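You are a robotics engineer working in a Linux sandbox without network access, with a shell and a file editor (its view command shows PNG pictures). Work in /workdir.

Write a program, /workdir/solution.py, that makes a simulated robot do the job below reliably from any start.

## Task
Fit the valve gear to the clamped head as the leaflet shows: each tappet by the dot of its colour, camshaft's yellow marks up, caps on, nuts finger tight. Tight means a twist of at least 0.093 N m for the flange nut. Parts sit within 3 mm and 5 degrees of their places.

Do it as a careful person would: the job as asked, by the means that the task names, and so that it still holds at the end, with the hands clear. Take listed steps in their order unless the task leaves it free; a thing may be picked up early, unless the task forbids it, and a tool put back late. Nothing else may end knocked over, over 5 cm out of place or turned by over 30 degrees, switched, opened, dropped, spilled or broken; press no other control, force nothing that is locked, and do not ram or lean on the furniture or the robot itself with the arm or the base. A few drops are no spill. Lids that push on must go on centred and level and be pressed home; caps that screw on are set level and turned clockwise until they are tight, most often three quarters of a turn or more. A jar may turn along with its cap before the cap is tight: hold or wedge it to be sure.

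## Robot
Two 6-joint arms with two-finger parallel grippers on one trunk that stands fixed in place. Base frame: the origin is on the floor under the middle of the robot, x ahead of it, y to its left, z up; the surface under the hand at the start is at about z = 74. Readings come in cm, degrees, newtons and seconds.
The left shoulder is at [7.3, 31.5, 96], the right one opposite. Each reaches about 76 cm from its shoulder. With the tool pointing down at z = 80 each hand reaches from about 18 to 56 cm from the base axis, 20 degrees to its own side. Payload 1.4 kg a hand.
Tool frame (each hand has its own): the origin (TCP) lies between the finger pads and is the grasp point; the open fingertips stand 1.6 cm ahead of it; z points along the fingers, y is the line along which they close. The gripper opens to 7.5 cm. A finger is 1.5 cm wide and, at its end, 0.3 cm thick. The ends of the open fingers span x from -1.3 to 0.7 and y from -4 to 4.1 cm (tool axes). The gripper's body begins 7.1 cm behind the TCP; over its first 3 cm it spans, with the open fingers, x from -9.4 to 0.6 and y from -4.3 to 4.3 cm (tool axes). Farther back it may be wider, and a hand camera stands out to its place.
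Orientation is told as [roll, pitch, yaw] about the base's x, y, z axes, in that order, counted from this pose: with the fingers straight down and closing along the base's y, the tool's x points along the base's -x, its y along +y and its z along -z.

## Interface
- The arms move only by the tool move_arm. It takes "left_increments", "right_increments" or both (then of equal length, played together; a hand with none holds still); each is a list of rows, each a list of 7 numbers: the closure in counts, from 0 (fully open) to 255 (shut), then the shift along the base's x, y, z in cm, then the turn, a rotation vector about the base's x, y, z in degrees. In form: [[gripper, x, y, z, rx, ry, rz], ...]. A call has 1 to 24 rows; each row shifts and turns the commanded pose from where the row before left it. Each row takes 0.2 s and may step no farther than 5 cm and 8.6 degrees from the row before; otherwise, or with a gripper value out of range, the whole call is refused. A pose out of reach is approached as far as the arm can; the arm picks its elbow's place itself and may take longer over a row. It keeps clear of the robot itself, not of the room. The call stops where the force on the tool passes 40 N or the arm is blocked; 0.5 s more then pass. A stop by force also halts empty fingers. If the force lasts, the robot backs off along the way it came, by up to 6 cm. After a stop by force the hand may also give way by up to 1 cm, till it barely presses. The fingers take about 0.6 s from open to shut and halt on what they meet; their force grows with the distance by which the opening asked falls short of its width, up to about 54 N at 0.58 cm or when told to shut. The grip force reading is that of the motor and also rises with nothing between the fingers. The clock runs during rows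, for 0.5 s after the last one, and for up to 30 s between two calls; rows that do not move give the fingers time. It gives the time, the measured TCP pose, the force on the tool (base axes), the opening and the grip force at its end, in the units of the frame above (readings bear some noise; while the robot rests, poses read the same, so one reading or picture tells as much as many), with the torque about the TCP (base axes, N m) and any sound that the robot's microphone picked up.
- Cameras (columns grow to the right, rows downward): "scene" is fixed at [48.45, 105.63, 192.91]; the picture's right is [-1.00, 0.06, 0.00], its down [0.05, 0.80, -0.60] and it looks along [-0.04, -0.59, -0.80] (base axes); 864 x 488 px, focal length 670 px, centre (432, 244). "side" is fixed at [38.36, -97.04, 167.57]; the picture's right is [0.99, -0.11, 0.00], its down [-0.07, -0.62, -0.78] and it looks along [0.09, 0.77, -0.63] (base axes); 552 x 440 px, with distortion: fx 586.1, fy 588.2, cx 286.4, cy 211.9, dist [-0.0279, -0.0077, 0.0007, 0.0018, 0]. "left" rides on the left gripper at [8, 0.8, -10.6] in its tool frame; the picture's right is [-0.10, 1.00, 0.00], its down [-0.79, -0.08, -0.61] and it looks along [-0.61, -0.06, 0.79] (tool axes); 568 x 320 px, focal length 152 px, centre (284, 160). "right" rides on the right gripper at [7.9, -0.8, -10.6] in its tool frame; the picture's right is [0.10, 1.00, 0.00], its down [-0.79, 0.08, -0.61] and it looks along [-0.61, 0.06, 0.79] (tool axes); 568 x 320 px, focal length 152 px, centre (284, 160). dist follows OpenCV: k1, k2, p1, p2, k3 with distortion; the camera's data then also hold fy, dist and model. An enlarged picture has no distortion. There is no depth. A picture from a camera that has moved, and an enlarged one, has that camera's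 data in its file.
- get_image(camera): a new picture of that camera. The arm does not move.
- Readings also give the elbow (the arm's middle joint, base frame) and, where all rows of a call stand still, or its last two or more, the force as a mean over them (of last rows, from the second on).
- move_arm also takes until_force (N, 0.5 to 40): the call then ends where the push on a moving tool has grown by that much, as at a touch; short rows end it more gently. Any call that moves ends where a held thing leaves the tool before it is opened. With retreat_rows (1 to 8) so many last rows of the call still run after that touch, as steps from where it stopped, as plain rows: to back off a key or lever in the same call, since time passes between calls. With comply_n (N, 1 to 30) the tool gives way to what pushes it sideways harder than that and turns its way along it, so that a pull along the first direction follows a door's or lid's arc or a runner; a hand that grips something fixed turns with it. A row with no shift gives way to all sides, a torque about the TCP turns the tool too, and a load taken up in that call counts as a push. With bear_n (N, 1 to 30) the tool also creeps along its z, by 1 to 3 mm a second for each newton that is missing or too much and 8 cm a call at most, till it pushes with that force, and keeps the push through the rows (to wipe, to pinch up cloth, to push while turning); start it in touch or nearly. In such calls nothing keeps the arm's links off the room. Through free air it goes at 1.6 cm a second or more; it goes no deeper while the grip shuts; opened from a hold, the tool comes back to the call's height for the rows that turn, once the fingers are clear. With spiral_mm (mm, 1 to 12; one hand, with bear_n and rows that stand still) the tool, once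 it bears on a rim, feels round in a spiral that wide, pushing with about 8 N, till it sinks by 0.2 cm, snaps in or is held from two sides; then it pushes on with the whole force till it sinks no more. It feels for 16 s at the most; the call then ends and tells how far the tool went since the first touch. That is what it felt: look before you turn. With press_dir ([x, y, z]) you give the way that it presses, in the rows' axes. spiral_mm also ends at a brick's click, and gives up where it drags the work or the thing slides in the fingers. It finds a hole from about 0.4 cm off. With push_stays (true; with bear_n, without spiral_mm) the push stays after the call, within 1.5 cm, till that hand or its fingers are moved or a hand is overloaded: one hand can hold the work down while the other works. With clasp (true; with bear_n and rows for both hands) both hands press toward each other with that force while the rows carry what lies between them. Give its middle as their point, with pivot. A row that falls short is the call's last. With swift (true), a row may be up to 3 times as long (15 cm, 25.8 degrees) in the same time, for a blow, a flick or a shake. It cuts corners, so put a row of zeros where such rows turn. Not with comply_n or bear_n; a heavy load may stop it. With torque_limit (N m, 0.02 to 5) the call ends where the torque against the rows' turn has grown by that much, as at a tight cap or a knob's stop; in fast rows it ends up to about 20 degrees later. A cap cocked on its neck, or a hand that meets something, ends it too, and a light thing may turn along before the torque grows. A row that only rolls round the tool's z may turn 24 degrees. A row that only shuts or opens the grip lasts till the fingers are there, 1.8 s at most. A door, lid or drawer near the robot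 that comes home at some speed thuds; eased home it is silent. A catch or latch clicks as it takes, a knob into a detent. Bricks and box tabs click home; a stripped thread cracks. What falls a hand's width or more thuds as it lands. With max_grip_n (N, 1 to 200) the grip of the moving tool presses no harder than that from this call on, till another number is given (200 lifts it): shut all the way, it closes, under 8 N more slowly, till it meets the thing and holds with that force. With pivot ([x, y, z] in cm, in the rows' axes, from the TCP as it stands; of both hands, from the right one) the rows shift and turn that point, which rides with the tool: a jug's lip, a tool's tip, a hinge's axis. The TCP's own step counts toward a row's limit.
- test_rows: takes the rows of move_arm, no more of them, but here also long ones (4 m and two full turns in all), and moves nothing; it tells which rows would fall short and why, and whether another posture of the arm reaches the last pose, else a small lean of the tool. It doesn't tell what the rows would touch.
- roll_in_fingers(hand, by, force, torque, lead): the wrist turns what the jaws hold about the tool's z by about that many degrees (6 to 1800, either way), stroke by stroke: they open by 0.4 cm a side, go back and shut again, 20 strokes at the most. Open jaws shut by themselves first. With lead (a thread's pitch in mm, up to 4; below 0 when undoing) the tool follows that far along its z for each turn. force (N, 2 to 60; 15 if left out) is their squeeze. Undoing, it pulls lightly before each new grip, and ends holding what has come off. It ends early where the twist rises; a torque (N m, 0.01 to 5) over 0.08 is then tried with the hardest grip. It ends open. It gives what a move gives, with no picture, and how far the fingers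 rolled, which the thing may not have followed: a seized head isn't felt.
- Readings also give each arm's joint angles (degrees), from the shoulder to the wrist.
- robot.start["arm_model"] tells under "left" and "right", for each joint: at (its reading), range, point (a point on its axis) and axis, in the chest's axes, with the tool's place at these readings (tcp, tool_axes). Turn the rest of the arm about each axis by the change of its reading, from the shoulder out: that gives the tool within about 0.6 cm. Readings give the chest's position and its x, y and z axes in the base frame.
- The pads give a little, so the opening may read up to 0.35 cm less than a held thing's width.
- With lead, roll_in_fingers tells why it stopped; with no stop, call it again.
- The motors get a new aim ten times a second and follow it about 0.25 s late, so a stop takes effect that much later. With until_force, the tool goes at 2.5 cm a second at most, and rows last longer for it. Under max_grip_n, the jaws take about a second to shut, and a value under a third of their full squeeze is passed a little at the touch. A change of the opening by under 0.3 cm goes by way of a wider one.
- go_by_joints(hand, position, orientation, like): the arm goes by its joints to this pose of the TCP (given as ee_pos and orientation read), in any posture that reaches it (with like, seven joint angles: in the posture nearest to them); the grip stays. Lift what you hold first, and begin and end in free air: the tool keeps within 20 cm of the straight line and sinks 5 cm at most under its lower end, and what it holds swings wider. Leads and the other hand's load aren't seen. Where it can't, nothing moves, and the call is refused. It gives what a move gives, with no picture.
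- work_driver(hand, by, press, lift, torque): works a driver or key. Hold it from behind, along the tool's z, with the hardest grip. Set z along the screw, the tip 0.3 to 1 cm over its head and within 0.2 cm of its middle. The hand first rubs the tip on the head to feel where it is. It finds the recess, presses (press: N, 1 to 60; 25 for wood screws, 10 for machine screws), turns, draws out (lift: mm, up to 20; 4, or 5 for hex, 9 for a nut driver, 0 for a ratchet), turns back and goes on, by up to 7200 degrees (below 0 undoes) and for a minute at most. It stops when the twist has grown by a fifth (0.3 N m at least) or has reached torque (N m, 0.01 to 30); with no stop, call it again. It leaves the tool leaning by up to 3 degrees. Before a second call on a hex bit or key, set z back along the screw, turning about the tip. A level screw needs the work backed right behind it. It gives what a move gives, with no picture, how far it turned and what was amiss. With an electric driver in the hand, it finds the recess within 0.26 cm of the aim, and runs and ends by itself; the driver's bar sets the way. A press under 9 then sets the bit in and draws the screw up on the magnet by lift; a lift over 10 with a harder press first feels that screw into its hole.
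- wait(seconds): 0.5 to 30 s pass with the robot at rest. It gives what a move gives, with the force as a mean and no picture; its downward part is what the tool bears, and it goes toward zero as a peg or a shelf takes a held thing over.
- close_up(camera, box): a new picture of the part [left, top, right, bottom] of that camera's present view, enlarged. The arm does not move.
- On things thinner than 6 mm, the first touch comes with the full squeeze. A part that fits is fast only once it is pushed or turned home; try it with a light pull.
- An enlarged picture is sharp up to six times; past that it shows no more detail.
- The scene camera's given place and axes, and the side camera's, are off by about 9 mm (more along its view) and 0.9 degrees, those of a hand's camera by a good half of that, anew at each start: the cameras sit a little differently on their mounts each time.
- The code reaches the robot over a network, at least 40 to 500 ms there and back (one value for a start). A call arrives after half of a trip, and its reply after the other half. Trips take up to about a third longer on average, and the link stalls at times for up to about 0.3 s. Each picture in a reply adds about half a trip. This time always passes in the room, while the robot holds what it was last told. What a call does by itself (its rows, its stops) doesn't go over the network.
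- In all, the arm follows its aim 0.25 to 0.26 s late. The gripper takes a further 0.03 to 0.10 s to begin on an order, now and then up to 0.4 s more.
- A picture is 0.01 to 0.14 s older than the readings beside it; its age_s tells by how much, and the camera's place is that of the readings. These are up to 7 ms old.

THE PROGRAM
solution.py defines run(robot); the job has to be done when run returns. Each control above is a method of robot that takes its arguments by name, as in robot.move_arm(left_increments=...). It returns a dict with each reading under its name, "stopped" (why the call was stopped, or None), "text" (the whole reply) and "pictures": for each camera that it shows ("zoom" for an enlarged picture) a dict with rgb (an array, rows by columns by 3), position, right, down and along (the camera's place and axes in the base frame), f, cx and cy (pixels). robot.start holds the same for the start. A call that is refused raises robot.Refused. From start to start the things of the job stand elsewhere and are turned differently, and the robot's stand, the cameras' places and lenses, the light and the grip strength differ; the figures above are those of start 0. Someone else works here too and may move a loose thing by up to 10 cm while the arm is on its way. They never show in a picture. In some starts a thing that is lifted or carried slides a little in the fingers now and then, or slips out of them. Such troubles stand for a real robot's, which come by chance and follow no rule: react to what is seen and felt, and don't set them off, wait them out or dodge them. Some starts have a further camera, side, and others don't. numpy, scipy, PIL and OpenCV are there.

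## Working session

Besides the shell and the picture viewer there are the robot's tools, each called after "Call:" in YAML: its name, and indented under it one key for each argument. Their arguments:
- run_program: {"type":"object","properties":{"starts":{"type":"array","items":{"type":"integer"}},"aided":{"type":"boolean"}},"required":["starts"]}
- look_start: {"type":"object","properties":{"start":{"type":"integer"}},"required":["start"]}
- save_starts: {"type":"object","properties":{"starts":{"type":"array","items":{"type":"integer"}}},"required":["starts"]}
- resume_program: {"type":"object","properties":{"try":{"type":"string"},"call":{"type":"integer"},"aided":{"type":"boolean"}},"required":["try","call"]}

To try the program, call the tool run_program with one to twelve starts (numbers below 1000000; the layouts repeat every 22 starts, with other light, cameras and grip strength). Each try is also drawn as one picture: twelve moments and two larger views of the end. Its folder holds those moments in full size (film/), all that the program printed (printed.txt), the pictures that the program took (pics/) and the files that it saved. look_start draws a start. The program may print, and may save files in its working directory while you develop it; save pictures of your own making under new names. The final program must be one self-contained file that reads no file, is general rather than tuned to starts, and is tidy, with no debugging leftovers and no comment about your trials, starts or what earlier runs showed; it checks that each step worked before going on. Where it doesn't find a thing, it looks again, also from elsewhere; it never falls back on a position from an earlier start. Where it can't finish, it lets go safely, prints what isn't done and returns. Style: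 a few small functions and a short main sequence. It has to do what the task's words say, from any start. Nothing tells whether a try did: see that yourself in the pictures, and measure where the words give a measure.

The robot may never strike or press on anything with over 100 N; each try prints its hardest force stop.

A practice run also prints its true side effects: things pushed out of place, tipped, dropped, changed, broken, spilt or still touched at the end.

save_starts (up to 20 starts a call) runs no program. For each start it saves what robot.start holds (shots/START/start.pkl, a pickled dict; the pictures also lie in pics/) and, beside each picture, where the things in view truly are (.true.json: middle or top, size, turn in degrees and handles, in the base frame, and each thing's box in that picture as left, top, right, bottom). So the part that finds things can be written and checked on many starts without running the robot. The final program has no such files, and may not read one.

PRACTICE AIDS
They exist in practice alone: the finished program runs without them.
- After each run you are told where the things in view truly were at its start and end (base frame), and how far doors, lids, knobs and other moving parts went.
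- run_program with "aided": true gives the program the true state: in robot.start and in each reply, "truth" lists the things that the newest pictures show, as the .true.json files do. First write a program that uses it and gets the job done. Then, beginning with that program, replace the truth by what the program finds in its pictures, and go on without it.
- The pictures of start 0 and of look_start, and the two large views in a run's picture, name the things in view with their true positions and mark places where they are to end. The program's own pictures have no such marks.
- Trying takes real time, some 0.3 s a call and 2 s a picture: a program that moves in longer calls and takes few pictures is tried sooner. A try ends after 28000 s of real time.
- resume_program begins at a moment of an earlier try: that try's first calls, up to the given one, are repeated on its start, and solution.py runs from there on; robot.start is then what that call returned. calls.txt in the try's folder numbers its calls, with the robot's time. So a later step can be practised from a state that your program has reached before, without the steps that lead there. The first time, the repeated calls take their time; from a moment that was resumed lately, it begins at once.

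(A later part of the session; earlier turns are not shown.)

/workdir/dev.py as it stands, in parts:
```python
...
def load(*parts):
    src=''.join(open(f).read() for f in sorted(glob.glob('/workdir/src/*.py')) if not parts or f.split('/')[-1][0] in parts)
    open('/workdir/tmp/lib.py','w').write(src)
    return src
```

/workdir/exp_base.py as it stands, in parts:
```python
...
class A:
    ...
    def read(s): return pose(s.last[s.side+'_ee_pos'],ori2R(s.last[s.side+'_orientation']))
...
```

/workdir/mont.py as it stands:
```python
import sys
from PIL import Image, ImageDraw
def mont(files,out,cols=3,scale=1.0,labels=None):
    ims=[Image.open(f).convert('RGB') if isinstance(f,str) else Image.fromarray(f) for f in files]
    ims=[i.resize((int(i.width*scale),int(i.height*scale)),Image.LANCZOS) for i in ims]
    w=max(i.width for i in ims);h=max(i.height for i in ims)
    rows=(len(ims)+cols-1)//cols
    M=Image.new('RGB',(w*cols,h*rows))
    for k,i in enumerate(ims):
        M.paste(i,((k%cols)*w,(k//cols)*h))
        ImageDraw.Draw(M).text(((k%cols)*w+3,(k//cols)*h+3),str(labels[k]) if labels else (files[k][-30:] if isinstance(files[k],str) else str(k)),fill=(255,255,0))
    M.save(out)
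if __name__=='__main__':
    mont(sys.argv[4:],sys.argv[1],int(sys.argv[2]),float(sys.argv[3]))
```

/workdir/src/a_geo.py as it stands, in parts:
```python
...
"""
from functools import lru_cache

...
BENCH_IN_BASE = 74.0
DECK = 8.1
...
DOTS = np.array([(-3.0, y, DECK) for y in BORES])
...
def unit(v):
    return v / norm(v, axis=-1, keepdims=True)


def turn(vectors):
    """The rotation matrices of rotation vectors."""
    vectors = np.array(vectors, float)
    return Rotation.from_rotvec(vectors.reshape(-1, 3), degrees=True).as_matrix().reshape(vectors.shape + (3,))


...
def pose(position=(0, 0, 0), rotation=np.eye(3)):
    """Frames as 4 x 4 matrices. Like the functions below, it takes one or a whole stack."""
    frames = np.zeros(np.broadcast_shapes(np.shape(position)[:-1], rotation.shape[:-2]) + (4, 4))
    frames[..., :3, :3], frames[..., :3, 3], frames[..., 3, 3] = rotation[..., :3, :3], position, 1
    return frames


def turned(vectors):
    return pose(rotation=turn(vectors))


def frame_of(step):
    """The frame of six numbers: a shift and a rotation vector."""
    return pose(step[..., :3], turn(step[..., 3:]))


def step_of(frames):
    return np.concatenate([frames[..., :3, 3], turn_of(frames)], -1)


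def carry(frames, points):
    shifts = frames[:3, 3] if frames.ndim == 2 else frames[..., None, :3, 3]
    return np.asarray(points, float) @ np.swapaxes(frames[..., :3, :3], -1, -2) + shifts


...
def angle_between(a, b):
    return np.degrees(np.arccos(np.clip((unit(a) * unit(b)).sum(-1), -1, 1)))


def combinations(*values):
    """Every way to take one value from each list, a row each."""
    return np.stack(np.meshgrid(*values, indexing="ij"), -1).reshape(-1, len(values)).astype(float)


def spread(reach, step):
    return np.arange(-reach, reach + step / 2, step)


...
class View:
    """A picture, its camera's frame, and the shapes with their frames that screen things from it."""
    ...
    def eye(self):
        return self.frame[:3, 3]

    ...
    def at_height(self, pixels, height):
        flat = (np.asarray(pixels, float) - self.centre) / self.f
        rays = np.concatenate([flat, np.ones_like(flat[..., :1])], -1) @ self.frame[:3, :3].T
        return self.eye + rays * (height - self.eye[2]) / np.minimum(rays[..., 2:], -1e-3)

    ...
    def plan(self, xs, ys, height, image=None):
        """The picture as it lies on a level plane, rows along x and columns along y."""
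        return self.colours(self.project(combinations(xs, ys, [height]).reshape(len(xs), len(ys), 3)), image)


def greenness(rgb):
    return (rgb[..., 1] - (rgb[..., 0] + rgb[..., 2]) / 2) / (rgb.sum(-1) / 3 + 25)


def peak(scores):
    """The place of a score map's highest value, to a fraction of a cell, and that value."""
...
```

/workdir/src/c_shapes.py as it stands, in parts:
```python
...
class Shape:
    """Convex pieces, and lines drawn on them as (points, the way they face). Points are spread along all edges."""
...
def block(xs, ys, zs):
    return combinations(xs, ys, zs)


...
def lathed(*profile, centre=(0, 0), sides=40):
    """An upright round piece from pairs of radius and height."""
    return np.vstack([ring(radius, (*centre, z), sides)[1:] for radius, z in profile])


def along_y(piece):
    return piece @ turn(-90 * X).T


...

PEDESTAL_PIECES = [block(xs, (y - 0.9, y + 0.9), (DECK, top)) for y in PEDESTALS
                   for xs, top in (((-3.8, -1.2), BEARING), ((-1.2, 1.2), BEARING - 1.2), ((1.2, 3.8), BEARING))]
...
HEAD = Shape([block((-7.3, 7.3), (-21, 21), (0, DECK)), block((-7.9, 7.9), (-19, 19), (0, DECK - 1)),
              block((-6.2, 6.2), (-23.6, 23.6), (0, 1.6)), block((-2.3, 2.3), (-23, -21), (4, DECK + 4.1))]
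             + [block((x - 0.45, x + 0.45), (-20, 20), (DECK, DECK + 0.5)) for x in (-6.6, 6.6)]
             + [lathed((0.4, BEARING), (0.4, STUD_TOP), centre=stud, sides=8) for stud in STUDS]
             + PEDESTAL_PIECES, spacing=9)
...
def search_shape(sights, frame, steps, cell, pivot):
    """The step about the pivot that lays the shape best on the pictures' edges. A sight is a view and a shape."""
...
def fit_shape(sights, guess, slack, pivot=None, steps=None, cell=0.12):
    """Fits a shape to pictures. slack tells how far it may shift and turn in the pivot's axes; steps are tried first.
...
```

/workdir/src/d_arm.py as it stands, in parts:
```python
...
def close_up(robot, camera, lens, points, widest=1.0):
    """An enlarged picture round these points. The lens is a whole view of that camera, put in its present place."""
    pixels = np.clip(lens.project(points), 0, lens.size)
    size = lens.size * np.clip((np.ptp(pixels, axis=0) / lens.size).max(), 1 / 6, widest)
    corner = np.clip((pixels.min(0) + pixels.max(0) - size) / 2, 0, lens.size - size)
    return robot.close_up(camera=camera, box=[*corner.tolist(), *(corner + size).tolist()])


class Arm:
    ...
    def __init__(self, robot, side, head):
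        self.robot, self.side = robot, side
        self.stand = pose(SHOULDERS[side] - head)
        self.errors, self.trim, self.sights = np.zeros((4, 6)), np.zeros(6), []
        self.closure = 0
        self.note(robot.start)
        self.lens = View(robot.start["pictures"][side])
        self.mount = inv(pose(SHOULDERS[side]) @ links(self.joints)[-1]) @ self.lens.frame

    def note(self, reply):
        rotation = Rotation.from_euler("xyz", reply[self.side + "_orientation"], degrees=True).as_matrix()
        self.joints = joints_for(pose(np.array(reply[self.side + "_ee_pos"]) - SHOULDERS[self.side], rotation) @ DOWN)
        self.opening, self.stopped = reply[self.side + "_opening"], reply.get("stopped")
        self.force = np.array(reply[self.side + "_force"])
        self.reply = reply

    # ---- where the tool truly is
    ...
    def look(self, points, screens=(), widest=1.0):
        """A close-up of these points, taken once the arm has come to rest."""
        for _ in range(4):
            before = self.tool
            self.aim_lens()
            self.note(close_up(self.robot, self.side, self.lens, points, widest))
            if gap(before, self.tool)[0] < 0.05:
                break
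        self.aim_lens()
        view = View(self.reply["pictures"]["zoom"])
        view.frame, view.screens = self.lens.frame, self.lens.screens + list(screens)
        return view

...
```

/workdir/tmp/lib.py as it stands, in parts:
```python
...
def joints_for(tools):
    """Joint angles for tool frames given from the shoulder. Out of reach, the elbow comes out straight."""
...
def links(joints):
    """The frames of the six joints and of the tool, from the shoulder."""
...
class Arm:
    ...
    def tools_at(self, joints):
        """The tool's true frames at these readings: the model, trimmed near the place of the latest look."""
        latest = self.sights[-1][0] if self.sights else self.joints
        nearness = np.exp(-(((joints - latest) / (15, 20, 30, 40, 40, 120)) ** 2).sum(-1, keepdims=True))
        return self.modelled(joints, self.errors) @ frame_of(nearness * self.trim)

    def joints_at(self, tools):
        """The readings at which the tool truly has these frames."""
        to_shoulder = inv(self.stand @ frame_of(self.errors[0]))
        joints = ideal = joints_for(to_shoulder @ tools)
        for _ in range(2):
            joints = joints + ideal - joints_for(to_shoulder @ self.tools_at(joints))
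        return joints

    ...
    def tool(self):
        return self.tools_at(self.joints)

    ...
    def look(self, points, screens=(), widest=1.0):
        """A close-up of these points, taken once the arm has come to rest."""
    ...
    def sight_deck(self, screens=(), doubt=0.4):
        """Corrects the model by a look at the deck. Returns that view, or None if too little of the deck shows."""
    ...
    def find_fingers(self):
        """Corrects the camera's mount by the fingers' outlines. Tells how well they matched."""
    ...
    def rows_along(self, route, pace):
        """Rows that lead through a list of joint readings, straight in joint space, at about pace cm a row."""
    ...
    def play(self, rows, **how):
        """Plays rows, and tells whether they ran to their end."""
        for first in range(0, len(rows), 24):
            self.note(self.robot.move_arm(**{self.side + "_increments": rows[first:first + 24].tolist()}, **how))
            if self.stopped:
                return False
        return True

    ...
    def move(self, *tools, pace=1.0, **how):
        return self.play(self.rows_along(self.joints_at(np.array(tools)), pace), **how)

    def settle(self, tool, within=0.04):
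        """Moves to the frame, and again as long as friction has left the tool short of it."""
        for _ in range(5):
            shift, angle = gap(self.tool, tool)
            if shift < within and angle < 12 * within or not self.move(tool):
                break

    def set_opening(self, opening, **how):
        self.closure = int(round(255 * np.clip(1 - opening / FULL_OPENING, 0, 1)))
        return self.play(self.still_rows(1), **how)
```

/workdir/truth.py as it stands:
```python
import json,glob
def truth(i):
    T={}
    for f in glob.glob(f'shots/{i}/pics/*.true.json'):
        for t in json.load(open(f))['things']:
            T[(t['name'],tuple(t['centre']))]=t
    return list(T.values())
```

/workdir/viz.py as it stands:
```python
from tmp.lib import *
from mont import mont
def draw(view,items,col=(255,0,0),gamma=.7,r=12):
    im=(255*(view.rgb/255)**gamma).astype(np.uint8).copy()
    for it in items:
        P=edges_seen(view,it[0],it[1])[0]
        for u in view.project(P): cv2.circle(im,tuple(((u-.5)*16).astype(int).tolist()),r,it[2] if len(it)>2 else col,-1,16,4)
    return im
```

View /workdir/tmp/m1.png

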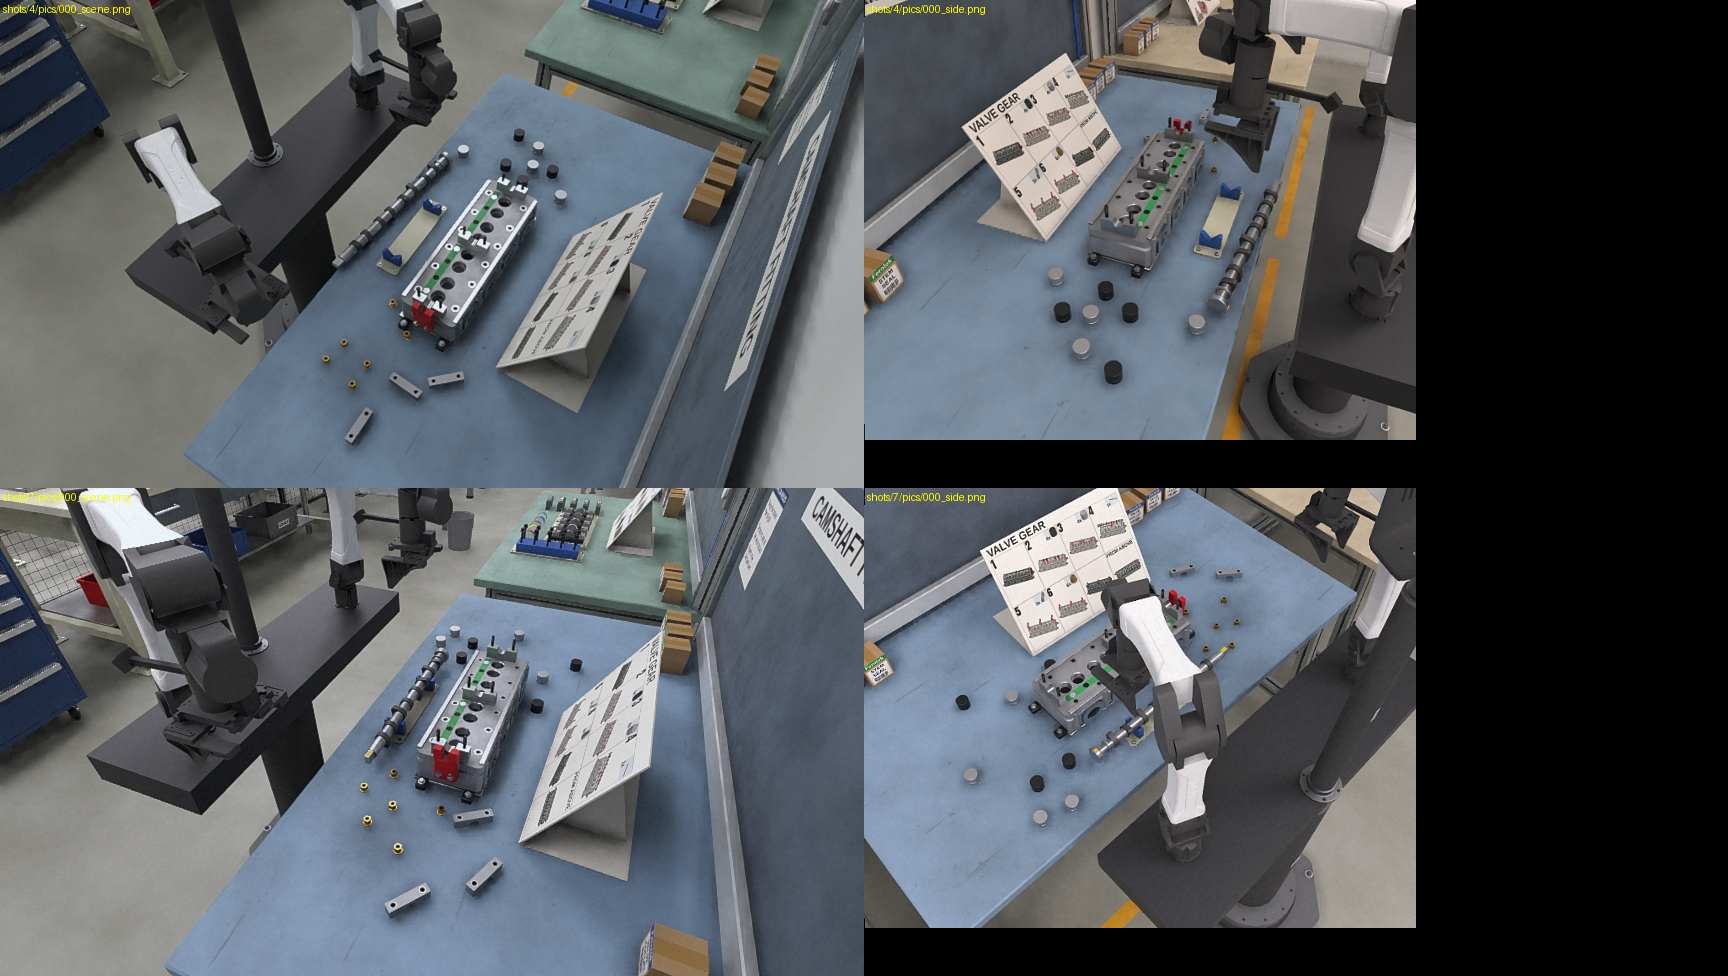

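```bash
cd /workdir && cat > t3.py <<'E'
from viz import *
import pickle
np.set_printoptions(precision=1,suppress=True,linewidth=200)
def tri(*obs):
    A=np.zeros((3,3));b=np.zeros(3)
    for v,u in obs:
        d=unit(v.at_height(np.array(u,float),0)-v.eye);M=np.eye(3)-np.outer(d,d);A+=M;b+=M@v.eye
    return np.linalg.solve(A,b)
s=pickle.load(open('shots/4/start.pkl','rb'));a,b=View(s['pictures']['scene']),View(s['pictures']['side'])
P=[tri((a,u),(b,w)) for u,w in (((497,367),(257,147)),((567,237),(182,241)),((662,193),(98,126)),((590,345),(201,54)),((646,268),(112,223)))]
print(*P,sep='\n');print(norm(P[0]-P[1]),norm(P[2]-P[3]),norm(P[1]-P[2]),norm(P[0]-P[3]),norm(P[1]-P[4]))
print(a.at_height(np.array([[497,367],[567,237],[577,412],[646,268]]),74))
s=pickle.load(open('shots/7/start.pkl','rb'));a,b=View(s['pictures']['scene']),View(s['pictures']['side'])
p=tri((a,(399,103)),(b,(234,367)));print(p,a.at_height(np.array([[203,297],[88,270],[399,103]]),p[2]))
E
python3 t3.py
```

```text
[ 71.2 -16.6  75.3]
[70.8 24.7 74.5]
[ 86.5  24.5 100.7]
[ 86.4 -16.3 100.8]
[90.3 25.2 74.6]
41.31426329706887 40.791630169189936 30.52634106480883 29.703796507553232 19.576203564128264
[[ 72.1 -15.5  74. ]
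 [ 70.9  25.3  74. ]
 [ 91.2 -15.8  74. ]
 [ 91.3  26.6  74. ]]
[16.  43.4 86.2] [[ 17.4 -41.1  86.2]
 [ -6.7 -43.5  86.2]
 [ 15.4  42.6  86.2]]
```

```bash
cd /workdir && python3 - <<'E'
s=open('src/c_shapes.py').read()
s=s.replace('''PEDESTAL_PIECES =''','''LOBES = [along_y(np.vstack([lathed((1.58, y - 0.65), (1.58, y + 0.65), sides=24),
                            lathed((0.95, y - 0.65), (0.95, y + 0.65), centre=(0, -1.33), sides=16)])) @ turn(nose * Y).T
         for y, nose in zip(BORES, (135, -135, -45, -135, 135, 45, -45, 45))]
YELLOW_MARKS = [block((-0.45, 0.45), (-23.2, -21.45), [1.1]), block((-0.4, 0.4), (20.9, 21.85), [2.1])]
CAMSHAFT = Shape(LOBES + [along_y(lathed(*profile, sides=24)) for profile in (
    ((1.19, -21.3), (1.19, 20.45)), ((1.69, 18.03), (1.69, 18.28), (1.4, 18.5)), ((1.6, 20.45), (2.08, 20.9), (2.08, 21.85)))]
    + [block((-0.55, 0.55), (-23.35, -21.3), (-1.1, 1.1))], [(mark[[0, 1, 3, 2, 0]], Z) for mark in YELLOW_MARKS], spacing=0.4)
REST = Shape([block((-2.9, 2.9), (-12, 12), (0, 0.9))]
             + [block((-2.4, 2.4), (y - 0.7, y + 0.7), (0, 4.6)) for y in (-9.3, 9.3)], spacing=9)
LEAFLET = Shape([block((0, 0.4), (-20.7, 20.7), (0, 30)) @ turn(30 * Y).T + 0.4 * Z], spacing=1)
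TRUNK = Shape([block((-8, 17), (-44, 44), (80, 87))] + [lathed((5.5, 87), (5.5, 101), centre=shoulder[:2], sides=8)
                                                        for shoulder in SHOULDERS.values()], spacing=99)

PEDESTAL_PIECES =''')
open('src/c_shapes.py','w').write(s)
E
cat > src/e_find.py <<'E'
# ---------------------------------------------------------------- finding things

def find_head(views):
    """The head's place in the base frame, by the two green strips on its deck, or None."""
    xs, ys = np.arange(20, 80, 0.5), np.arange(-60, 60, 0.5)
    across, along = np.meshgrid(spread(4, 0.5), spread(21, 0.5), indexing="ij")
    strips = ((np.abs(across) < 0.9) & (np.abs(along) > 1.2) & (np.abs(along) < 18)).astype(np.float32)
    found = []
    for view in views:
        green = (greenness(view.plan(xs, ys, BENCH_IN_BASE + DECK)) > 0.18).astype(np.float32)
        at, score = peak(cv2.filter2D(green, -1, (strips - strips.mean()) / strips.sum()))
        found.append((score, xs[0] + 0.5 * at[0] - DOTS[0, 0], ys[0] + 0.5 * at[1], BENCH_IN_BASE))
    return np.array(max(found)[1:]) if max(found)[0] > 0.15 else None


def find_leaflet(views):
    """The frame of the leaflet, which stands behind the head."""
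    guess = pose(18 * X)
    steps = combinations(spread(10, 1), spread(16, 1), [0], [0], [0], spread(24, 3))
    sights = [(view, LEAFLET) for view in views]
    frame = guess @ frame_of(search_shape(sights, guess, steps, 1.0, guess))
    return fit_shape(sights, frame, [2, 2, 0, 0, 0, 4], cell=1.0)


E
python3 -c "import dev;dev.load()"
cat > t4.py <<'E'
from viz import *
import pickle,time
from truth import truth
np.set_printoptions(precision=1,suppress=True,linewidth=200)
ims=[]
for st in range(22):
    s=pickle.load(open(f'shots/{st}/start.pkl','rb'));V=[View(s['pictures'][c]) for c in('scene','side','left','right')]
    cs=[e for e in truth(st) if e['name']=='camshaft'][0]['centre'];H=np.array([cs[0]+17,cs[1]+.7,74])
    h=[find_head([v]) for v in V];hh=find_head(V)
    if st in(4,14,16):H=hh
    for v,x in zip(V,h):v.frame=pose(-(H if x is None else x))@v.frame;v.screens=[(HEAD,np.eye(4))]
    t=time.time();F,m=find_leaflet(V[:2])
    print(st,H[:2],*[None if x is None else (x-H)[:2] for x in h],(hh-H)[:2],'|',step_of(F)[[0,1,5]],round(m,2),round(time.time()-t,1))
    ims.append(draw(V[0],[(LEAFLET,F)],r=30))
mont(ims,'tmp/m1.png',4,.5)
E
python3 t4.py
```

```text
0 [53.5 15. ] [-0.5 -2.2] [-0.3  1.8] [ -7.4 -12.8] [ 1.7 -3.3] [-0.5 -2.2] | [23.9 -4.1 18. ] 0.64 0.4
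1 [43.5  0. ] [ 0. -1.] [-1.   1.9] [-1.3 -2.3] [1.5 3.5] [1.5 3.5] | [17.7 12.3  2.8] 0.74 0.4
2 [38.5  0. ] [0.1 0.6] [ 0.6 -0.2] [-2.3 -0.1] [-0.6  0.5] [-0.6  0.5] | [21.1 10.  -9.1] 0.7 0.3
3 [ 43.5 -25. ] [ 1.  -1.8] [ 0.7 -1.5] [ 2.8 -2.2] [0.7 0.4] [ 0.7 -1.5] | [17.   7.2 -4.6] 0.58 0.5
4 [52.5  3.3] [2. 2.] [0. 0.] [-0.6  3.2] [-1.2  1.5] [0. 0.] | [17.7  0.6 -0.6] 0.79 0.7
5 [43.5  5. ] [0.1 2.1] [0.8 0.8] [-0.2  0.4] [-1.6 -3.9] [-0.2  0.4] | [ 20.    3.7 -17.7] 0.82 0.3
6 [53.5  0. ] [1.4 1.1] [ 0.5 -0.5] [1.5 0.8] [-0.8 -1. ] [1.5 0.8] | [19.8  2.6 12.9] 0.68 0.4
7 [53.5  5. ] [-1.  -0.3] [ 1.5 -0.3] [-0.8 -1.8] [-4.6 -6.2] [-1.  -0.3] | [17.2 -7.8 -1.6] 0.6 0.3
8 [48.5  0. ] [-0.1 -0.4] [-1.8 -0.1] [-2.   1.8] [  1.9 -18.2] [-2.   1.8] | [13.2 11.4  2.2] 0.75 0.5
9 [43.5  0. ] [-1. -2.] [-0.  0.] [0.8 4.7] [-1.7 -1.8] [-1. -2.] | [21.7 -5.3  2.3] 0.66 0.5
10 [58.5  0. ] [ 0.4 -0.5] [-0.   1.2] [-2.6  2. ] [-1.5 -2.3] [ 0.4 -0.5] | [17.1 -9.2  8.8] 0.74 0.3
11 [ 48.5 -20. ] [ 2.2 -0.8] [-0.3 -1. ] [-0.  -4.8] [1.  0.8] [-0.  -4.8] | [ 12.3   1.3 -13. ] 0.59 0.3
12 [48.5  0. ] [1.4 3.8] [ 0.4 -1.2] [0.7 1.5] [ 0.1 -0.6] [ 0.4 -1.2] | [ 15.3   8.6 -16.6] 0.55 0.5
13 [48.5 10. ] [ 1.1 -1.3] [ 0.5 -2.8] [ 0.1 -1. ] [ 2.3 48.8] [ 0.5 -2.8] | [18.5 -9.5  0.9] 0.68 0.3
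14 [46.6  9.8] [0. 0.] [ 1.8 -4.8] [-0.3 -5.3] [ 1.6 -4.3] [0. 0.] | [13.   0.5 -8.8] 0.66 0.6
15 [53.5  5. ] [ 3.4 -0.2] [-0.5 -0.2] [-0.6 -3.2] [-1.3 -5.7] [-0.5 -0.2] | [21.   2.  18.2] 0.79 0.6
16 [48.9  8.7] [1.5 1.7] [0. 0.] [-1.2 -0.6] [-0.2  6. ] [0. 0.] | [21.3  2.2  7.8] 0.78 0.4
17 [43.5 10. ] [ 0.4 -2.2] [-0.6  0.2] [-0.4 -0.1] [  2.9 -16.8] [-0.6  0.2] | [ 21.1   4.  -10. ] 0.64 0.3
18 [ 48.5 -20. ] [ 0.  -2.8] [-0.2 -0.3] [  4.6 -23.2] [0.1 3.3] [0.1 3.3] | [ 22.1   0.1 -17.2] 0.75 0.5
19 [48.5 20. ] [-1.7 -0.8] [-0.5 -1.1] [-1.9 -0.1] [3.1 2.8] [-1.7 -0.8] | [18.1 -4.5 -6.4] 0.67 0.3
20 [43.5  5. ] [0.  0.7] [ 1.6 -0.9] [-0.4 -0.2] [ 1.2 -0.1] [ 1.2 -0.1] | [ 12.1 -11.6  -3.6] 0.87 0.3
21 [53.5 15. ] [-0.3  0.2] [-1.5 -0.7] [ 0.1 -0.5] None [-0.3  0.2] | [20.3  7.9 14.3] 0.84 0.4
```

View /workdir/tmp/m1.png

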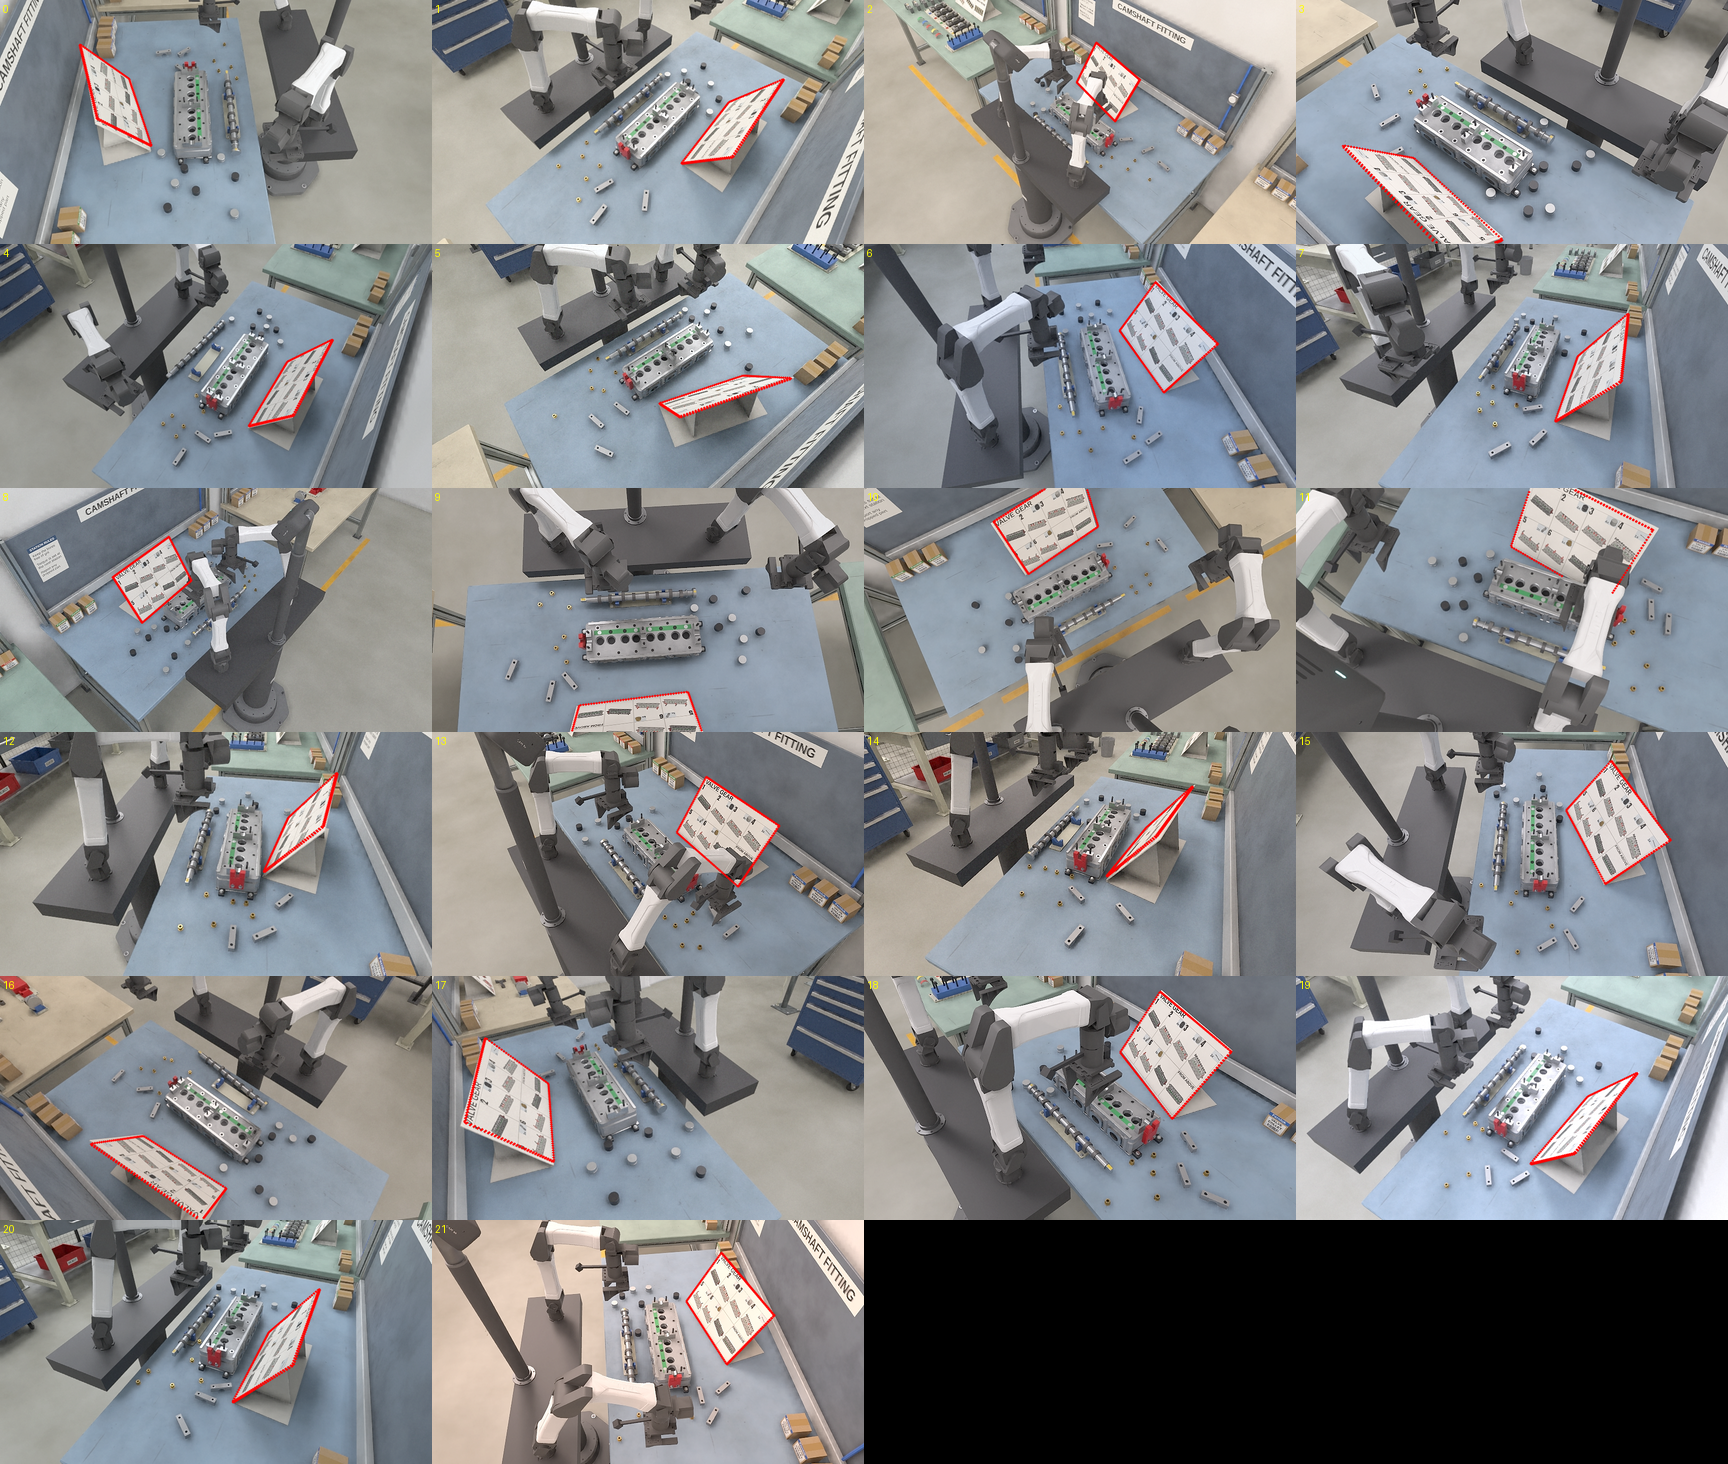

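```bash
cd /workdir && python3 - <<'E'
s=open('src/e_find.py').read()
s=s.replace('''        found.append((score, xs[0] + 0.5 * at[0] - DOTS[0, 0], ys[0] + 0.5 * at[1], BENCH_IN_BASE))
    return np.array(max(found)[1:]) if max(found)[0] > 0.15 else None''','''        if score > 0.15:
            found.append((xs[0] + 0.5 * at[0] - DOTS[0, 0], ys[0] + 0.5 * at[1], BENCH_IN_BASE))
    return np.median(found, axis=0) if found else None''')
open('src/e_find.py','w').write(s)
E
cat > src/f_plan.py <<'E'
# ---------------------------------------------------------------- room for the hand

ROOM_ENOUGH = 2.5
TILTS = np.arange(-20, 46, 5.0)
BITE = np.array([-0.1, 0, 1.0])


@lru_cache
def hand_points(opening):
    """Points spread over the fingers, the palm, the wrist and the camera, in the tool frame."""
    points = [combinations(np.linspace(-9.4, 0.6, 6), np.linspace(-4.5, 4.5, 5), (-6, -10)),
              combinations((7.3, 8.9, 10.5), (-2.3, 0, 2.3), (-10.7, -13.9)), combinations((2.5, 5), (-1, 1), [-12]),
              lathed((4.5, -14), (4.5, -19), (4.5, -24), centre=(-CRANK, 0), sides=8)]
    for z in (1.6, 1.1, 0.6, 0, -0.6, -1.2, -1.8, -2.4, -3.1, -3.8, -4.6):
        back, thickness = (np.interp(-z, -FINGER_PROFILE[:, 0], FINGER_PROFILE[:, i]) for i in (1, 2))
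        ys = np.array([-thickness, 0, 0, thickness]) + np.array([-1, -1, 1, 1]) * opening / 2
        points.append(combinations(np.linspace(back, FINGER_FRONT, min(int(-back / 0.7) + 3, 8)), ys, [z]))
    return np.vstack(points)


def room_around(points, obstacles):
    """How far each set of points is from the nearest obstacle. Nothing is reached from below."""
    flat = points.reshape(-1, 3)
    room = np.minimum(4 * flat[:, 2], ROOM_ENOUGH)
    for shape, frame in obstacles:
        boxes = [carry(frame, corners) for corners, _ in shape.pieces]
        about = np.flatnonzero(within_reach_of(np.vstack(boxes), flat))
        for corners, (_, planes) in zip(boxes, shape.pieces):
            near, planes = about[within_reach_of(corners, flat[about])], planes @ inv(frame)
            planes = planes[planes[:, 2] > -0.1]
            beside = np.maximum(corners.min(0) - flat[near], flat[near] - corners.max(0))[:, :2].max(1)
            room[near] = np.minimum(room[near], np.maximum((flat[near] @ planes[:, :3].T + planes[:, 3]).max(1), beside))
    return room.reshape(points.shape[:-1]).min(-1)


def within_reach_of(corners, points):
    low, high = corners.min(0) - ROOM_ENOUGH, corners.max(0) + ROOM_ENOUGH
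    x, y, z = points.T
    return (x > low[0]) & (x < high[0]) & (y > low[1]) & (y < high[1]) & (z < high[2])


def joint_margin(joints):
    return np.minimum(joints - JOINT_RANGE[0], JOINT_RANGE[1] - joints).min(-1)


def strain(arm, tools, opening, rise, obstacles):
    """How awkward each tool frame is for the arm to come down to from rise above it; infinite where it can't."""
    flat = tools.reshape(-1, 4, 4)
    margin = joint_margin(arm.joints_at(np.stack([flat, pose(rise * Z) @ flat]))).min(0)
    costs, able = np.full(len(flat), np.inf), margin > 0
    if able.any():
        room = room_around(carry(flat[able], hand_points(opening)), obstacles)
        lean = angle_between(flat[able, :3, 2], -Z)
        costs[able] = np.where(room > 0.1, np.exp(-margin[able] / 8) + 0.25 / np.maximum(room, 0.1) + (lean / 45) ** 2, np.inf)
    return costs.reshape(tools.shape[:-2])


def holds_at(low, tilts=TILTS):
    """Tool frames, one a tilt, that bite on the z axis with the fingertips at this height."""
    frames = turned(-np.outer(tilts, Y)) @ DOWN @ pose(-BITE)
    tips = carry(frames, [(FINGER_FRONT, 0, TIP), (FINGER_PROFILE[0, 1], 0, TIP)])[..., 2].min(1)
    return pose(np.outer(low - tips, Z)) @ frames


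def route_to(arm, goal, points, obstacles):
    """Three legs of joint readings that keep these points of the tool frame clear: up, across, down. Or None."""
    ends = np.array([arm.tool, goal])
    end_rooms = room_around(carry(ends, points), obstacles)

    def spare_room(joints):
        """By how much the way through these readings has more room than it needs. Near its ends it needs less."""
        if joint_margin(joints[1:]).min(initial=1) < -2:
            return -np.inf
        tools = arm.tools_at(joints)
        away = norm(tools[:, None, :3, 3] - ends[:, :3, 3], axis=-1)
        need = np.minimum((0.6 * end_rooms + 0.12 * np.maximum(away - 8, 0)).min(1), ROOM_ENOUGH - 0.3)
        return (room_around(carry(tools, points), obstacles) - need).min()

    def legs_from(tool):
        inward = unit((arm.stand[:3, 3] - tool[:3, 3]) * (1, 1, 0))
        shifts = [0 * Z] + [height * (Z + back * inward) for height in (4, 9, 14, 21) for back in (0, 0.4, 1, -0.5)]
        legs = [arm.joints_at(pose(np.linspace(0 * Z, shift, int(norm(shift) / 2) + 1)) @ tool) for shift in shifts]
        return [leg for leg in legs if len(leg) == 1 or spare_room(leg) > 0]

    for up, down in sorted(product(legs_from(ends[0]), legs_from(goal)), key=lambda legs: sum(map(len, legs)))[:60]:
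        count = int(np.abs(up[-1] - down[-1]).max() / 2.5) + 2
        if spare_room(np.linspace(up[-1], down[-1], count)) > 0:
            return up[1:], down[-1:], down[-2::-1] if len(down) > 1 else down[:0]
    return None


E
sed -i 's/^from functools import lru_cache/from functools import lru_cache\nfrom itertools import product/' src/a_geo.py
cat > harness.py <<'E'
"""Development only: counts calls, saves checkpoints and views."""
import pickle,glob,os,time,numpy as np
np.set_printoptions(precision=2,suppress=True,linewidth=220)
class Proxy:
    def __init__(s,robot): s._r=robot;s.n=0;s.start=robot.start;s.Refused=robot.Refused;s.last=robot.start
    def __getattr__(s,k):
        if k.startswith('_'): raise AttributeError(k)
        f=getattr(s._r,k)
        def g(**kw):
            s.n+=1;s.last=f(**kw);return s.last
        return g
    def __getstate__(s): return {'n':s.n}
def checkpoint(robot,name,state):
    pickle.dump((robot.n,robot.last['time'],state),open(f'ck_{name}.pkl','wb'));print(f'== checkpoint {name}: call {robot.n}, t={robot.last["time"]}')
def restore(robot,path):
    n,t,state=pickle.load(open(path,'rb'));robot.n=n;print('restored',path,n,t,robot.start['time']);return state
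def keep(name,obj):
    os.makedirs('keep',exist_ok=True);pickle.dump(obj,open(f'keep/{name}.pkl','wb'))
E
cat > exp.py <<'E'
from tmp.lib import *
from harness import *
import json
I=np.eye(4)
def slim(v):
    import copy
    u=copy.copy(v);u.rgb=v.rgb.astype(np.uint8);u.shades=None;u.screens=None;return u
class W:
    def __init__(s,robot,st):
        s.robot=robot
        V=[View(p) for p in robot.start['pictures'].values()]
        s.H=find_head(V);print('head',s.H)
        s.arms={k:Arm(robot,k,s.H) for k in('left','right')}
        s.fixed=[(HEAD,I),(REST,pose(-17*X)),(TRUNK,pose(-s.H))];s.parts=[];s.k=0
        for k,a in s.arms.items():
            a.move(pose(a.tool[:3,3]*[1,1,0]+27*Z,a.tool),pace=4);s.park(a,True)
        for k,a in s.arms.items():
            print('fingers',k,a.find_fingers());a.set_opening(7.5)
        views=[]
        for k,a in s.arms.items():
            sg=1 if k=='left' else -1
            d=6
            for x,y,z,psi,th in ((-6,8,24,0,20),(-8,14,22,-30,25),(-6,14,20,20,20),(-12,0,22,-10,15),(-4,20,19,-60,25)):
                T=pose([x,y*sg,z],turn(Z*psi*sg)@turn(-Y*th))@DOWN
                if joint_margin(a.joints_at(T))<0: print('skip');continue
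                a.move(T,pace=4);b=a.tool;v=a.sight_deck([(HEAD,I)],d)
                print(k,v is not None,step_of(inv(b)@a.tool))
                if v is not None:d=max(d/2.5,.6)
                if len(views)<1+(sg<0):views.append(a.look([[18,-30,0],[18,30,0],[35,0,30]],[(HEAD,I)]))
            s.park(a,True)
        F,m=find_leaflet(views);print('leaflet',step_of(F),m);s.fixed.append((LEAFLET,F))
        T={}
        for f in glob.glob(f'/workdir/shots/{st}/pics/*.true.json'):
            for t in json.load(open(f))['things']: T[(t['name'],tuple(t['centre']))]=t
        cs=[e for e in T.values() if e['name']=='camshaft'][0]['centre'];s.Ht=H=np.array([cs[0]+17,cs[1]+.7,74])
        for t in T.values():
            p=(t['centre']-H)*[1,1,0];n=t['name']
            s.parts.append([n,pose([-17,0,3.95]) if n=='camshaft' else pose(p,turn(Z*(t['yaw']+90*('cap' in n))))])
    def shape(s,n): return CAMSHAFT if n=='camshaft' else CAP if 'cap' in n else NUT if 'nut' in n else TAPPET
    def obstacles(s,but=None): return s.fixed+[(s.shape(p[0]),p[1]) for p in s.parts if p is not but]
    def screens(s,but=None): return [(HEAD,I)]+[(s.shape(p[0]),p[1]) for p in s.parts if p is not but]
    def park(s,a,direct=False):
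        T=pose(np.array([24,52 if a.side=='left' else -52,100])-s.H)@DOWN
        a.move(T,pace=4) if direct else s.travel(a,T)
    def travel(s,a,T,part=None,held=None):
        P=hand_points(round(a.opening,1))
        if held is not None: P=np.vstack([P,carry(held,s.shape(part[0]).points[::7])])
        t=time.process_time();legs=route_to(a,T,P,s.obstacles(part if held is not None else None))
        print('  route',[len(l) for l in legs],round(time.process_time()-t,2))
        ok=a.play(a.rows_along(list(np.vstack(legs)),4))
        if not ok: print('  STOP',a.stopped)
    def save(s,tag,v,**kw):
        s.k+=1;keep(f'{s.k:03d}_{tag}',dict(view=slim(v),**kw))
    def around(s,n,F,m=1.):
        sh=s.shape(n);P=sh.points;return carry(F,combinations(*np.c_[P.min(0)-m,P.max(0)+m]))
    def measure(s,a,part,slack,reach=0,tag='m'):
        n,F=part;v=a.look(s.around(n,F,.8+reach),s.screens(part))
        steps=combinations(spread(reach,.12),spread(reach,.12),[0],[0],[0],[0]) if reach else None
        G,m=fit_shape([(v,s.shape(n))],F,slack,steps=steps);print('  measure',n,step_of(inv(F)@G),round(m,2));part[1]=G
        s.save(tag,v,name=n,frame=G,tool=a.tool,opening=a.opening);return m
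    def in_hand(s,a,part,held,slack,tag='h'):
        n=part[0];F=a.tool@held;v=a.look(s.around(n,F,.8),s.screens(part));F=a.tool@held
        G,m=fit_shape([(v,s.shape(n))],F,slack,pivot=a.tool@pose(BITE),cell=.1)
        h=inv(a.tool)@G;print('  in hand',step_of(pose(-BITE)@h@inv(held)@pose(BITE)),round(m,2),'open',a.opening)
        s.save(tag,v,name=n,frame=G,tool=a.tool,opening=a.opening);return h
    def plan(s,part,goal,low,width,yaws,gyaws,rise,arms=('left','right'),tilts=TILTS,holds=None):
        best=(np.inf,);holds=holds_at(low,tilts) if holds is None else holds
        for k in arms:
            a=s.arms[k]
            A=(part[1]@turned(np.outer(yaws,Z)))[:,None]@holds;B=(goal@turned(np.outer(gyaws,Z)))[:,None]@holds
            ca=strain(a,A,width+1.6,3.5,s.obstacles());cb=strain(a,B,width+.6,rise,s.obstacles(part))
            j=(ca.min(0)+cb.min(0)).argmin();c=ca[:,j].min()+cb[:,j].min()
            if c<best[0]: best=(c,a,A[ca[:,j].argmin(),j],B[cb[:,j].argmin(),j],yaws[ca[:,j].argmin()],gyaws[cb[:,j].argmin()],j)
        print(' plan',part[0],best[0],*((best[1].side,)+best[4:] if len(best)>1 else ()));return best
    def pick(s,a,part,A,width,**how):
        rel=inv(part[1])@A
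        a.set_opening(width+1.6);s.travel(a,pose(3.5*Z)@A);b=a.tool;print('  deck',a.sight_deck(s.screens()) is not None,step_of(inv(b)@a.tool))
        r='tappet' not in part[0]
        s.measure(a,part,[.5,.5,.1,0,0,5*r],.7,'hover')
        A=part[1]@rel;a.settle(pose(1.8*Z)@A,.1);s.measure(a,part,[.1,.1,.05,0,0,2*r],0,'near')
        A=part[1]@rel;a.move(A);a.settle(A,.07);print('  at grasp',step_of(inv(A)@a.tool))
        held=inv(a.tool)@part[1];a.set_opening(0,**how);print('  closed',a.opening,a.force,step_of(inv(A)@a.tool))
        held[1,3]-=(carry(held,carry(inv(part[1]),carry(A,BITE))))[1]
        return s.in_hand(a,part,held,[.1,.03,.1,1,2,1],'grasp')
E
cat > solution.py <<'E'
import sys; sys.path.insert(0,'/workdir')
from exp import *
def run(robot):
    robot=Proxy(robot);w=W(robot,1)
    checkpoint(robot,'setup',w)
    Y48=np.arange(0,360,7.5);SEAT=DECK-1.7
    taps=[p for p in w.parts if 'tappet' in p[0]]
    for colour,ys in (('black',(-11.9,-6.7,6.7,11.9)),('silver',(-16,-2.6,2.6,16))):
      for y in ys[::3]:
        part=next(p for p in taps if colour in p[0] and p[1][2,3]<1);goal=pose([0,y,DECK-1.1])
        pl=w.plan(part,goal,1.35,3.1,Y48,Y48,2.5,('left',))
        if len(pl)==1: continue
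        c,a,A,B,*_=pl
        held=w.pick(a,part,A,3.1)
        a.move(pose(3*Z)@a.tool,pace=2);held=w.in_hand(a,part,held,[.1,.03,.1,1,2,1],'lift')
        def upright(B,held,z):
            F=B@held;ax=F[:3,2];R=turn(np.degrees(np.cross(ax,Z)))@F[:3,:3];return pose([0,y,z],R)@inv(held)
        w.travel(a,upright(B,held,DECK+1.2),part,held)
        for i in range(2):
            b=a.tool;print('  deck',a.sight_deck(w.screens(part)+[(TAPPET,a.tool@held)]) is not None,step_of(inv(b)@a.tool))
            if i==0: held=w.in_hand(a,part,held,[.1,.03,.1,1,2,1],'over')
            n=robot.n;a.settle(upright(B,held,DECK+.35));print('  settled',robot.n-n,step_of(a.tool@held)[:5])
        for z in (-.1,-.5,-1.1):
            a.move(upright(B,held,DECK+z),pace=.3,until_force=12);print('  down',z,step_of(a.tool@held)[:5],a.force,a.stopped)
        held=w.in_hand(a,part,held,[.1,.03,.1,1,2,1],'in')
        a.set_opening(3.7);a.move(pose(3*Z)@a.tool,pace=2);a.sight_deck(w.screens(part))
        part[1]=pose([0,y,SEAT]);n,F=part;v=a.look(w.around(n,F),w.screens(part))
        G,m=fit_shape([(v,TAPPET)],F,[.03,.03,.5,1,1,0],steps=combinations([0],[0],spread(1,.05),[0],[0],[0]),cell=.05);print('  seated',step_of(G),m);w.save('seated',v,name=n,frame=G,tool=a.tool,opening=a.opening);part[1]=G
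    w.park(a)
    checkpoint(robot,'tappets',w)
E
python3 -c "import dev;dev.load()"; python3 -c "import exp"
```

```text
(no output)
```

Call:
run_program:
  starts: [1]

```text
start 1: the program crashed; ended at 8 s after 6 calls; force stops 0; side effects: none; picture: runs/011_start1/film.png
truly, at the start (base frame, cm): camshaft middle [26.5, -0.7, 77.9], turned -90.0 degrees; silver tappet middle [27.0, 26.5, 75.3], turned -16.0 degrees; black tappet middle [37.2, 45.1, 75.3], turned 73.0 degrees; black tappet middle [45.6, 25.0, 75.3], turned -95.0 degrees; silver tappet middle [32.0, 34.4, 75.3], turned -74.0 degrees; silver tappet middle [47.6, 36.1, 75.3], turned -65.0 degrees; black tappet middle [37.8, 29.8, 75.3], turned -94.0 degrees; black tappet middle [55.8, 30.7, 75.3], turned 73.0 degrees; silver tappet middle [56.8, 20.6, 75.3], turned -159.0 degrees; camshaft cap middle [45.2, -36.0, 75.0], turned -16.0 degrees; camshaft cap middle [61.0, -29.6, 75.0], turned -145.0 degrees; camshaft cap middle [51.4, -44.5, 75.0], turned 6.0 degrees; flange nut middle [25.3, -27.6, 74.7], turned 5.0 degrees; flange nut middle [37.5, -31.3, 74.7], turned 115.0 degrees; flange nut middle [29.0, -33.1, 74.7], turned 139.0 degrees; flange nut middle [37.6, -38.5, 74.7], turned -179.0 degrees
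truly, at the end (base frame, cm): camshaft middle [26.5, -0.7, 77.9], turned -90.0 degrees; silver tappet middle [27.0, 26.5, 75.3], turned -16.0 degrees; black tappet middle [37.2, 45.1, 75.3], turned 73.0 degrees; black tappet middle [45.6, 25.0, 75.3], turned -95.0 degrees; silver tappet middle [32.0, 34.4, 75.3], turned -74.0 degrees; silver tappet middle [47.6, 36.1, 75.3], turned -65.0 degrees; black tappet middle [37.8, 29.8, 75.3], turned -94.0 degrees; black tappet middle [55.8, 30.7, 75.3], turned 73.0 degrees; silver tappet middle [56.8, 20.6, 75.3], turned -159.0 degrees; camshaft cap middle [45.2, -36.0, 75.0], turned -16.0 degrees; camshaft cap middle [61.0, -29.6, 75.0], turned -145.0 degrees; camshaft cap middle [51.4, -44.5, 75.0], turned 6.0 degrees; flange nut middle [25.3, -27.6, 74.7], turned 5.0 degrees; flange nut middle [37.5, -31.3, 74.7], turned 115.0 degrees; flange nut middle [29.0, -33.1, 74.7], turned 139.0 degrees; flange nut middle [37.6, -38.5, 74.7], turned -179.0 degrees
head [43.    0.44 74.  ]
Traceback (most recent call last):
  File "solution.py", line 4, in run
    robot=Proxy(robot);w=W(robot,1)
                         ~^^^^^^^^^
  File "/workdir/exp.py", line 18, in __init__
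    print('fingers',k,a.find_fingers());a.set_opening(7.5)
                      ~~~~~~~~~~~~~~^^
  File "/workdir/tmp/lib.py", line 577, in find_fingers
    view = self.look(carry(self.tool, block((-1, 1), (-5.6, 5.6), (-1, 2.5))))
  File "/workdir/tmp/lib.py", line 549, in look
    self.note(close_up(self.robot, self.side, self.lens, points, widest))
    ~~~~~~~~~^^^^^^^^^^^^^^^^^^^^^^^^^^^^^^^^^^^^^^^^^^^^^^^^^^^^^^^^^^^^
  File "/workdir/tmp/lib.py", line 495, in note
    rotation = Rotation.from_euler("xyz", reply[self.side + "_orientation"], degrees=True).as_matrix()
                                          ~~~~~^^^^^^^^^^^^^^^^^^^^^^^^^^^^
KeyError: 'left_orientation'
```

```bash
cd /workdir && python3 - <<'E'
s=open('src/d_arm.py').read()
s=s.replace('''    return robot.close_up(camera=camera, box=[*corner.tolist(), *(corner + size).tolist()])''','''    return View(robot.close_up(camera=camera, box=[*corner.tolist(), *(corner + size).tolist()])["pictures"]["zoom"])''')
s=s.replace('''        self.mount = inv(pose(SHOULDERS[side]) @ links(self.joints)[-1]) @ self.lens.frame''','''        self.mount = self.told_mount = inv(pose(SHOULDERS[side]) @ links(self.joints)[-1]) @ self.lens.frame''')
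s=s.replace('''            self.note(close_up(self.robot, self.side, self.lens, points, widest))
''','''            view = close_up(self.robot, self.side, self.lens, points, widest)
            self.joints = joints_for(pose(-SHOULDERS[self.side]) @ view.frame @ inv(self.told_mount))
''').replace('''        view = View(self.reply["pictures"]["zoom"])
''','').replace('''        self.reply = reply
''','')
open('src/d_arm.py','w').write(s)
s=open('harness.py').read()
s=s.replace("s.n+=1;s.last=f(**kw);return s.last","s.n+=1;r=f(**kw)\n            if 'time' in r: s.last=r\n            return r")
open('harness.py','w').write(s)
E
python3 -c "import dev;dev.load()"
```

```text
(no output)
```

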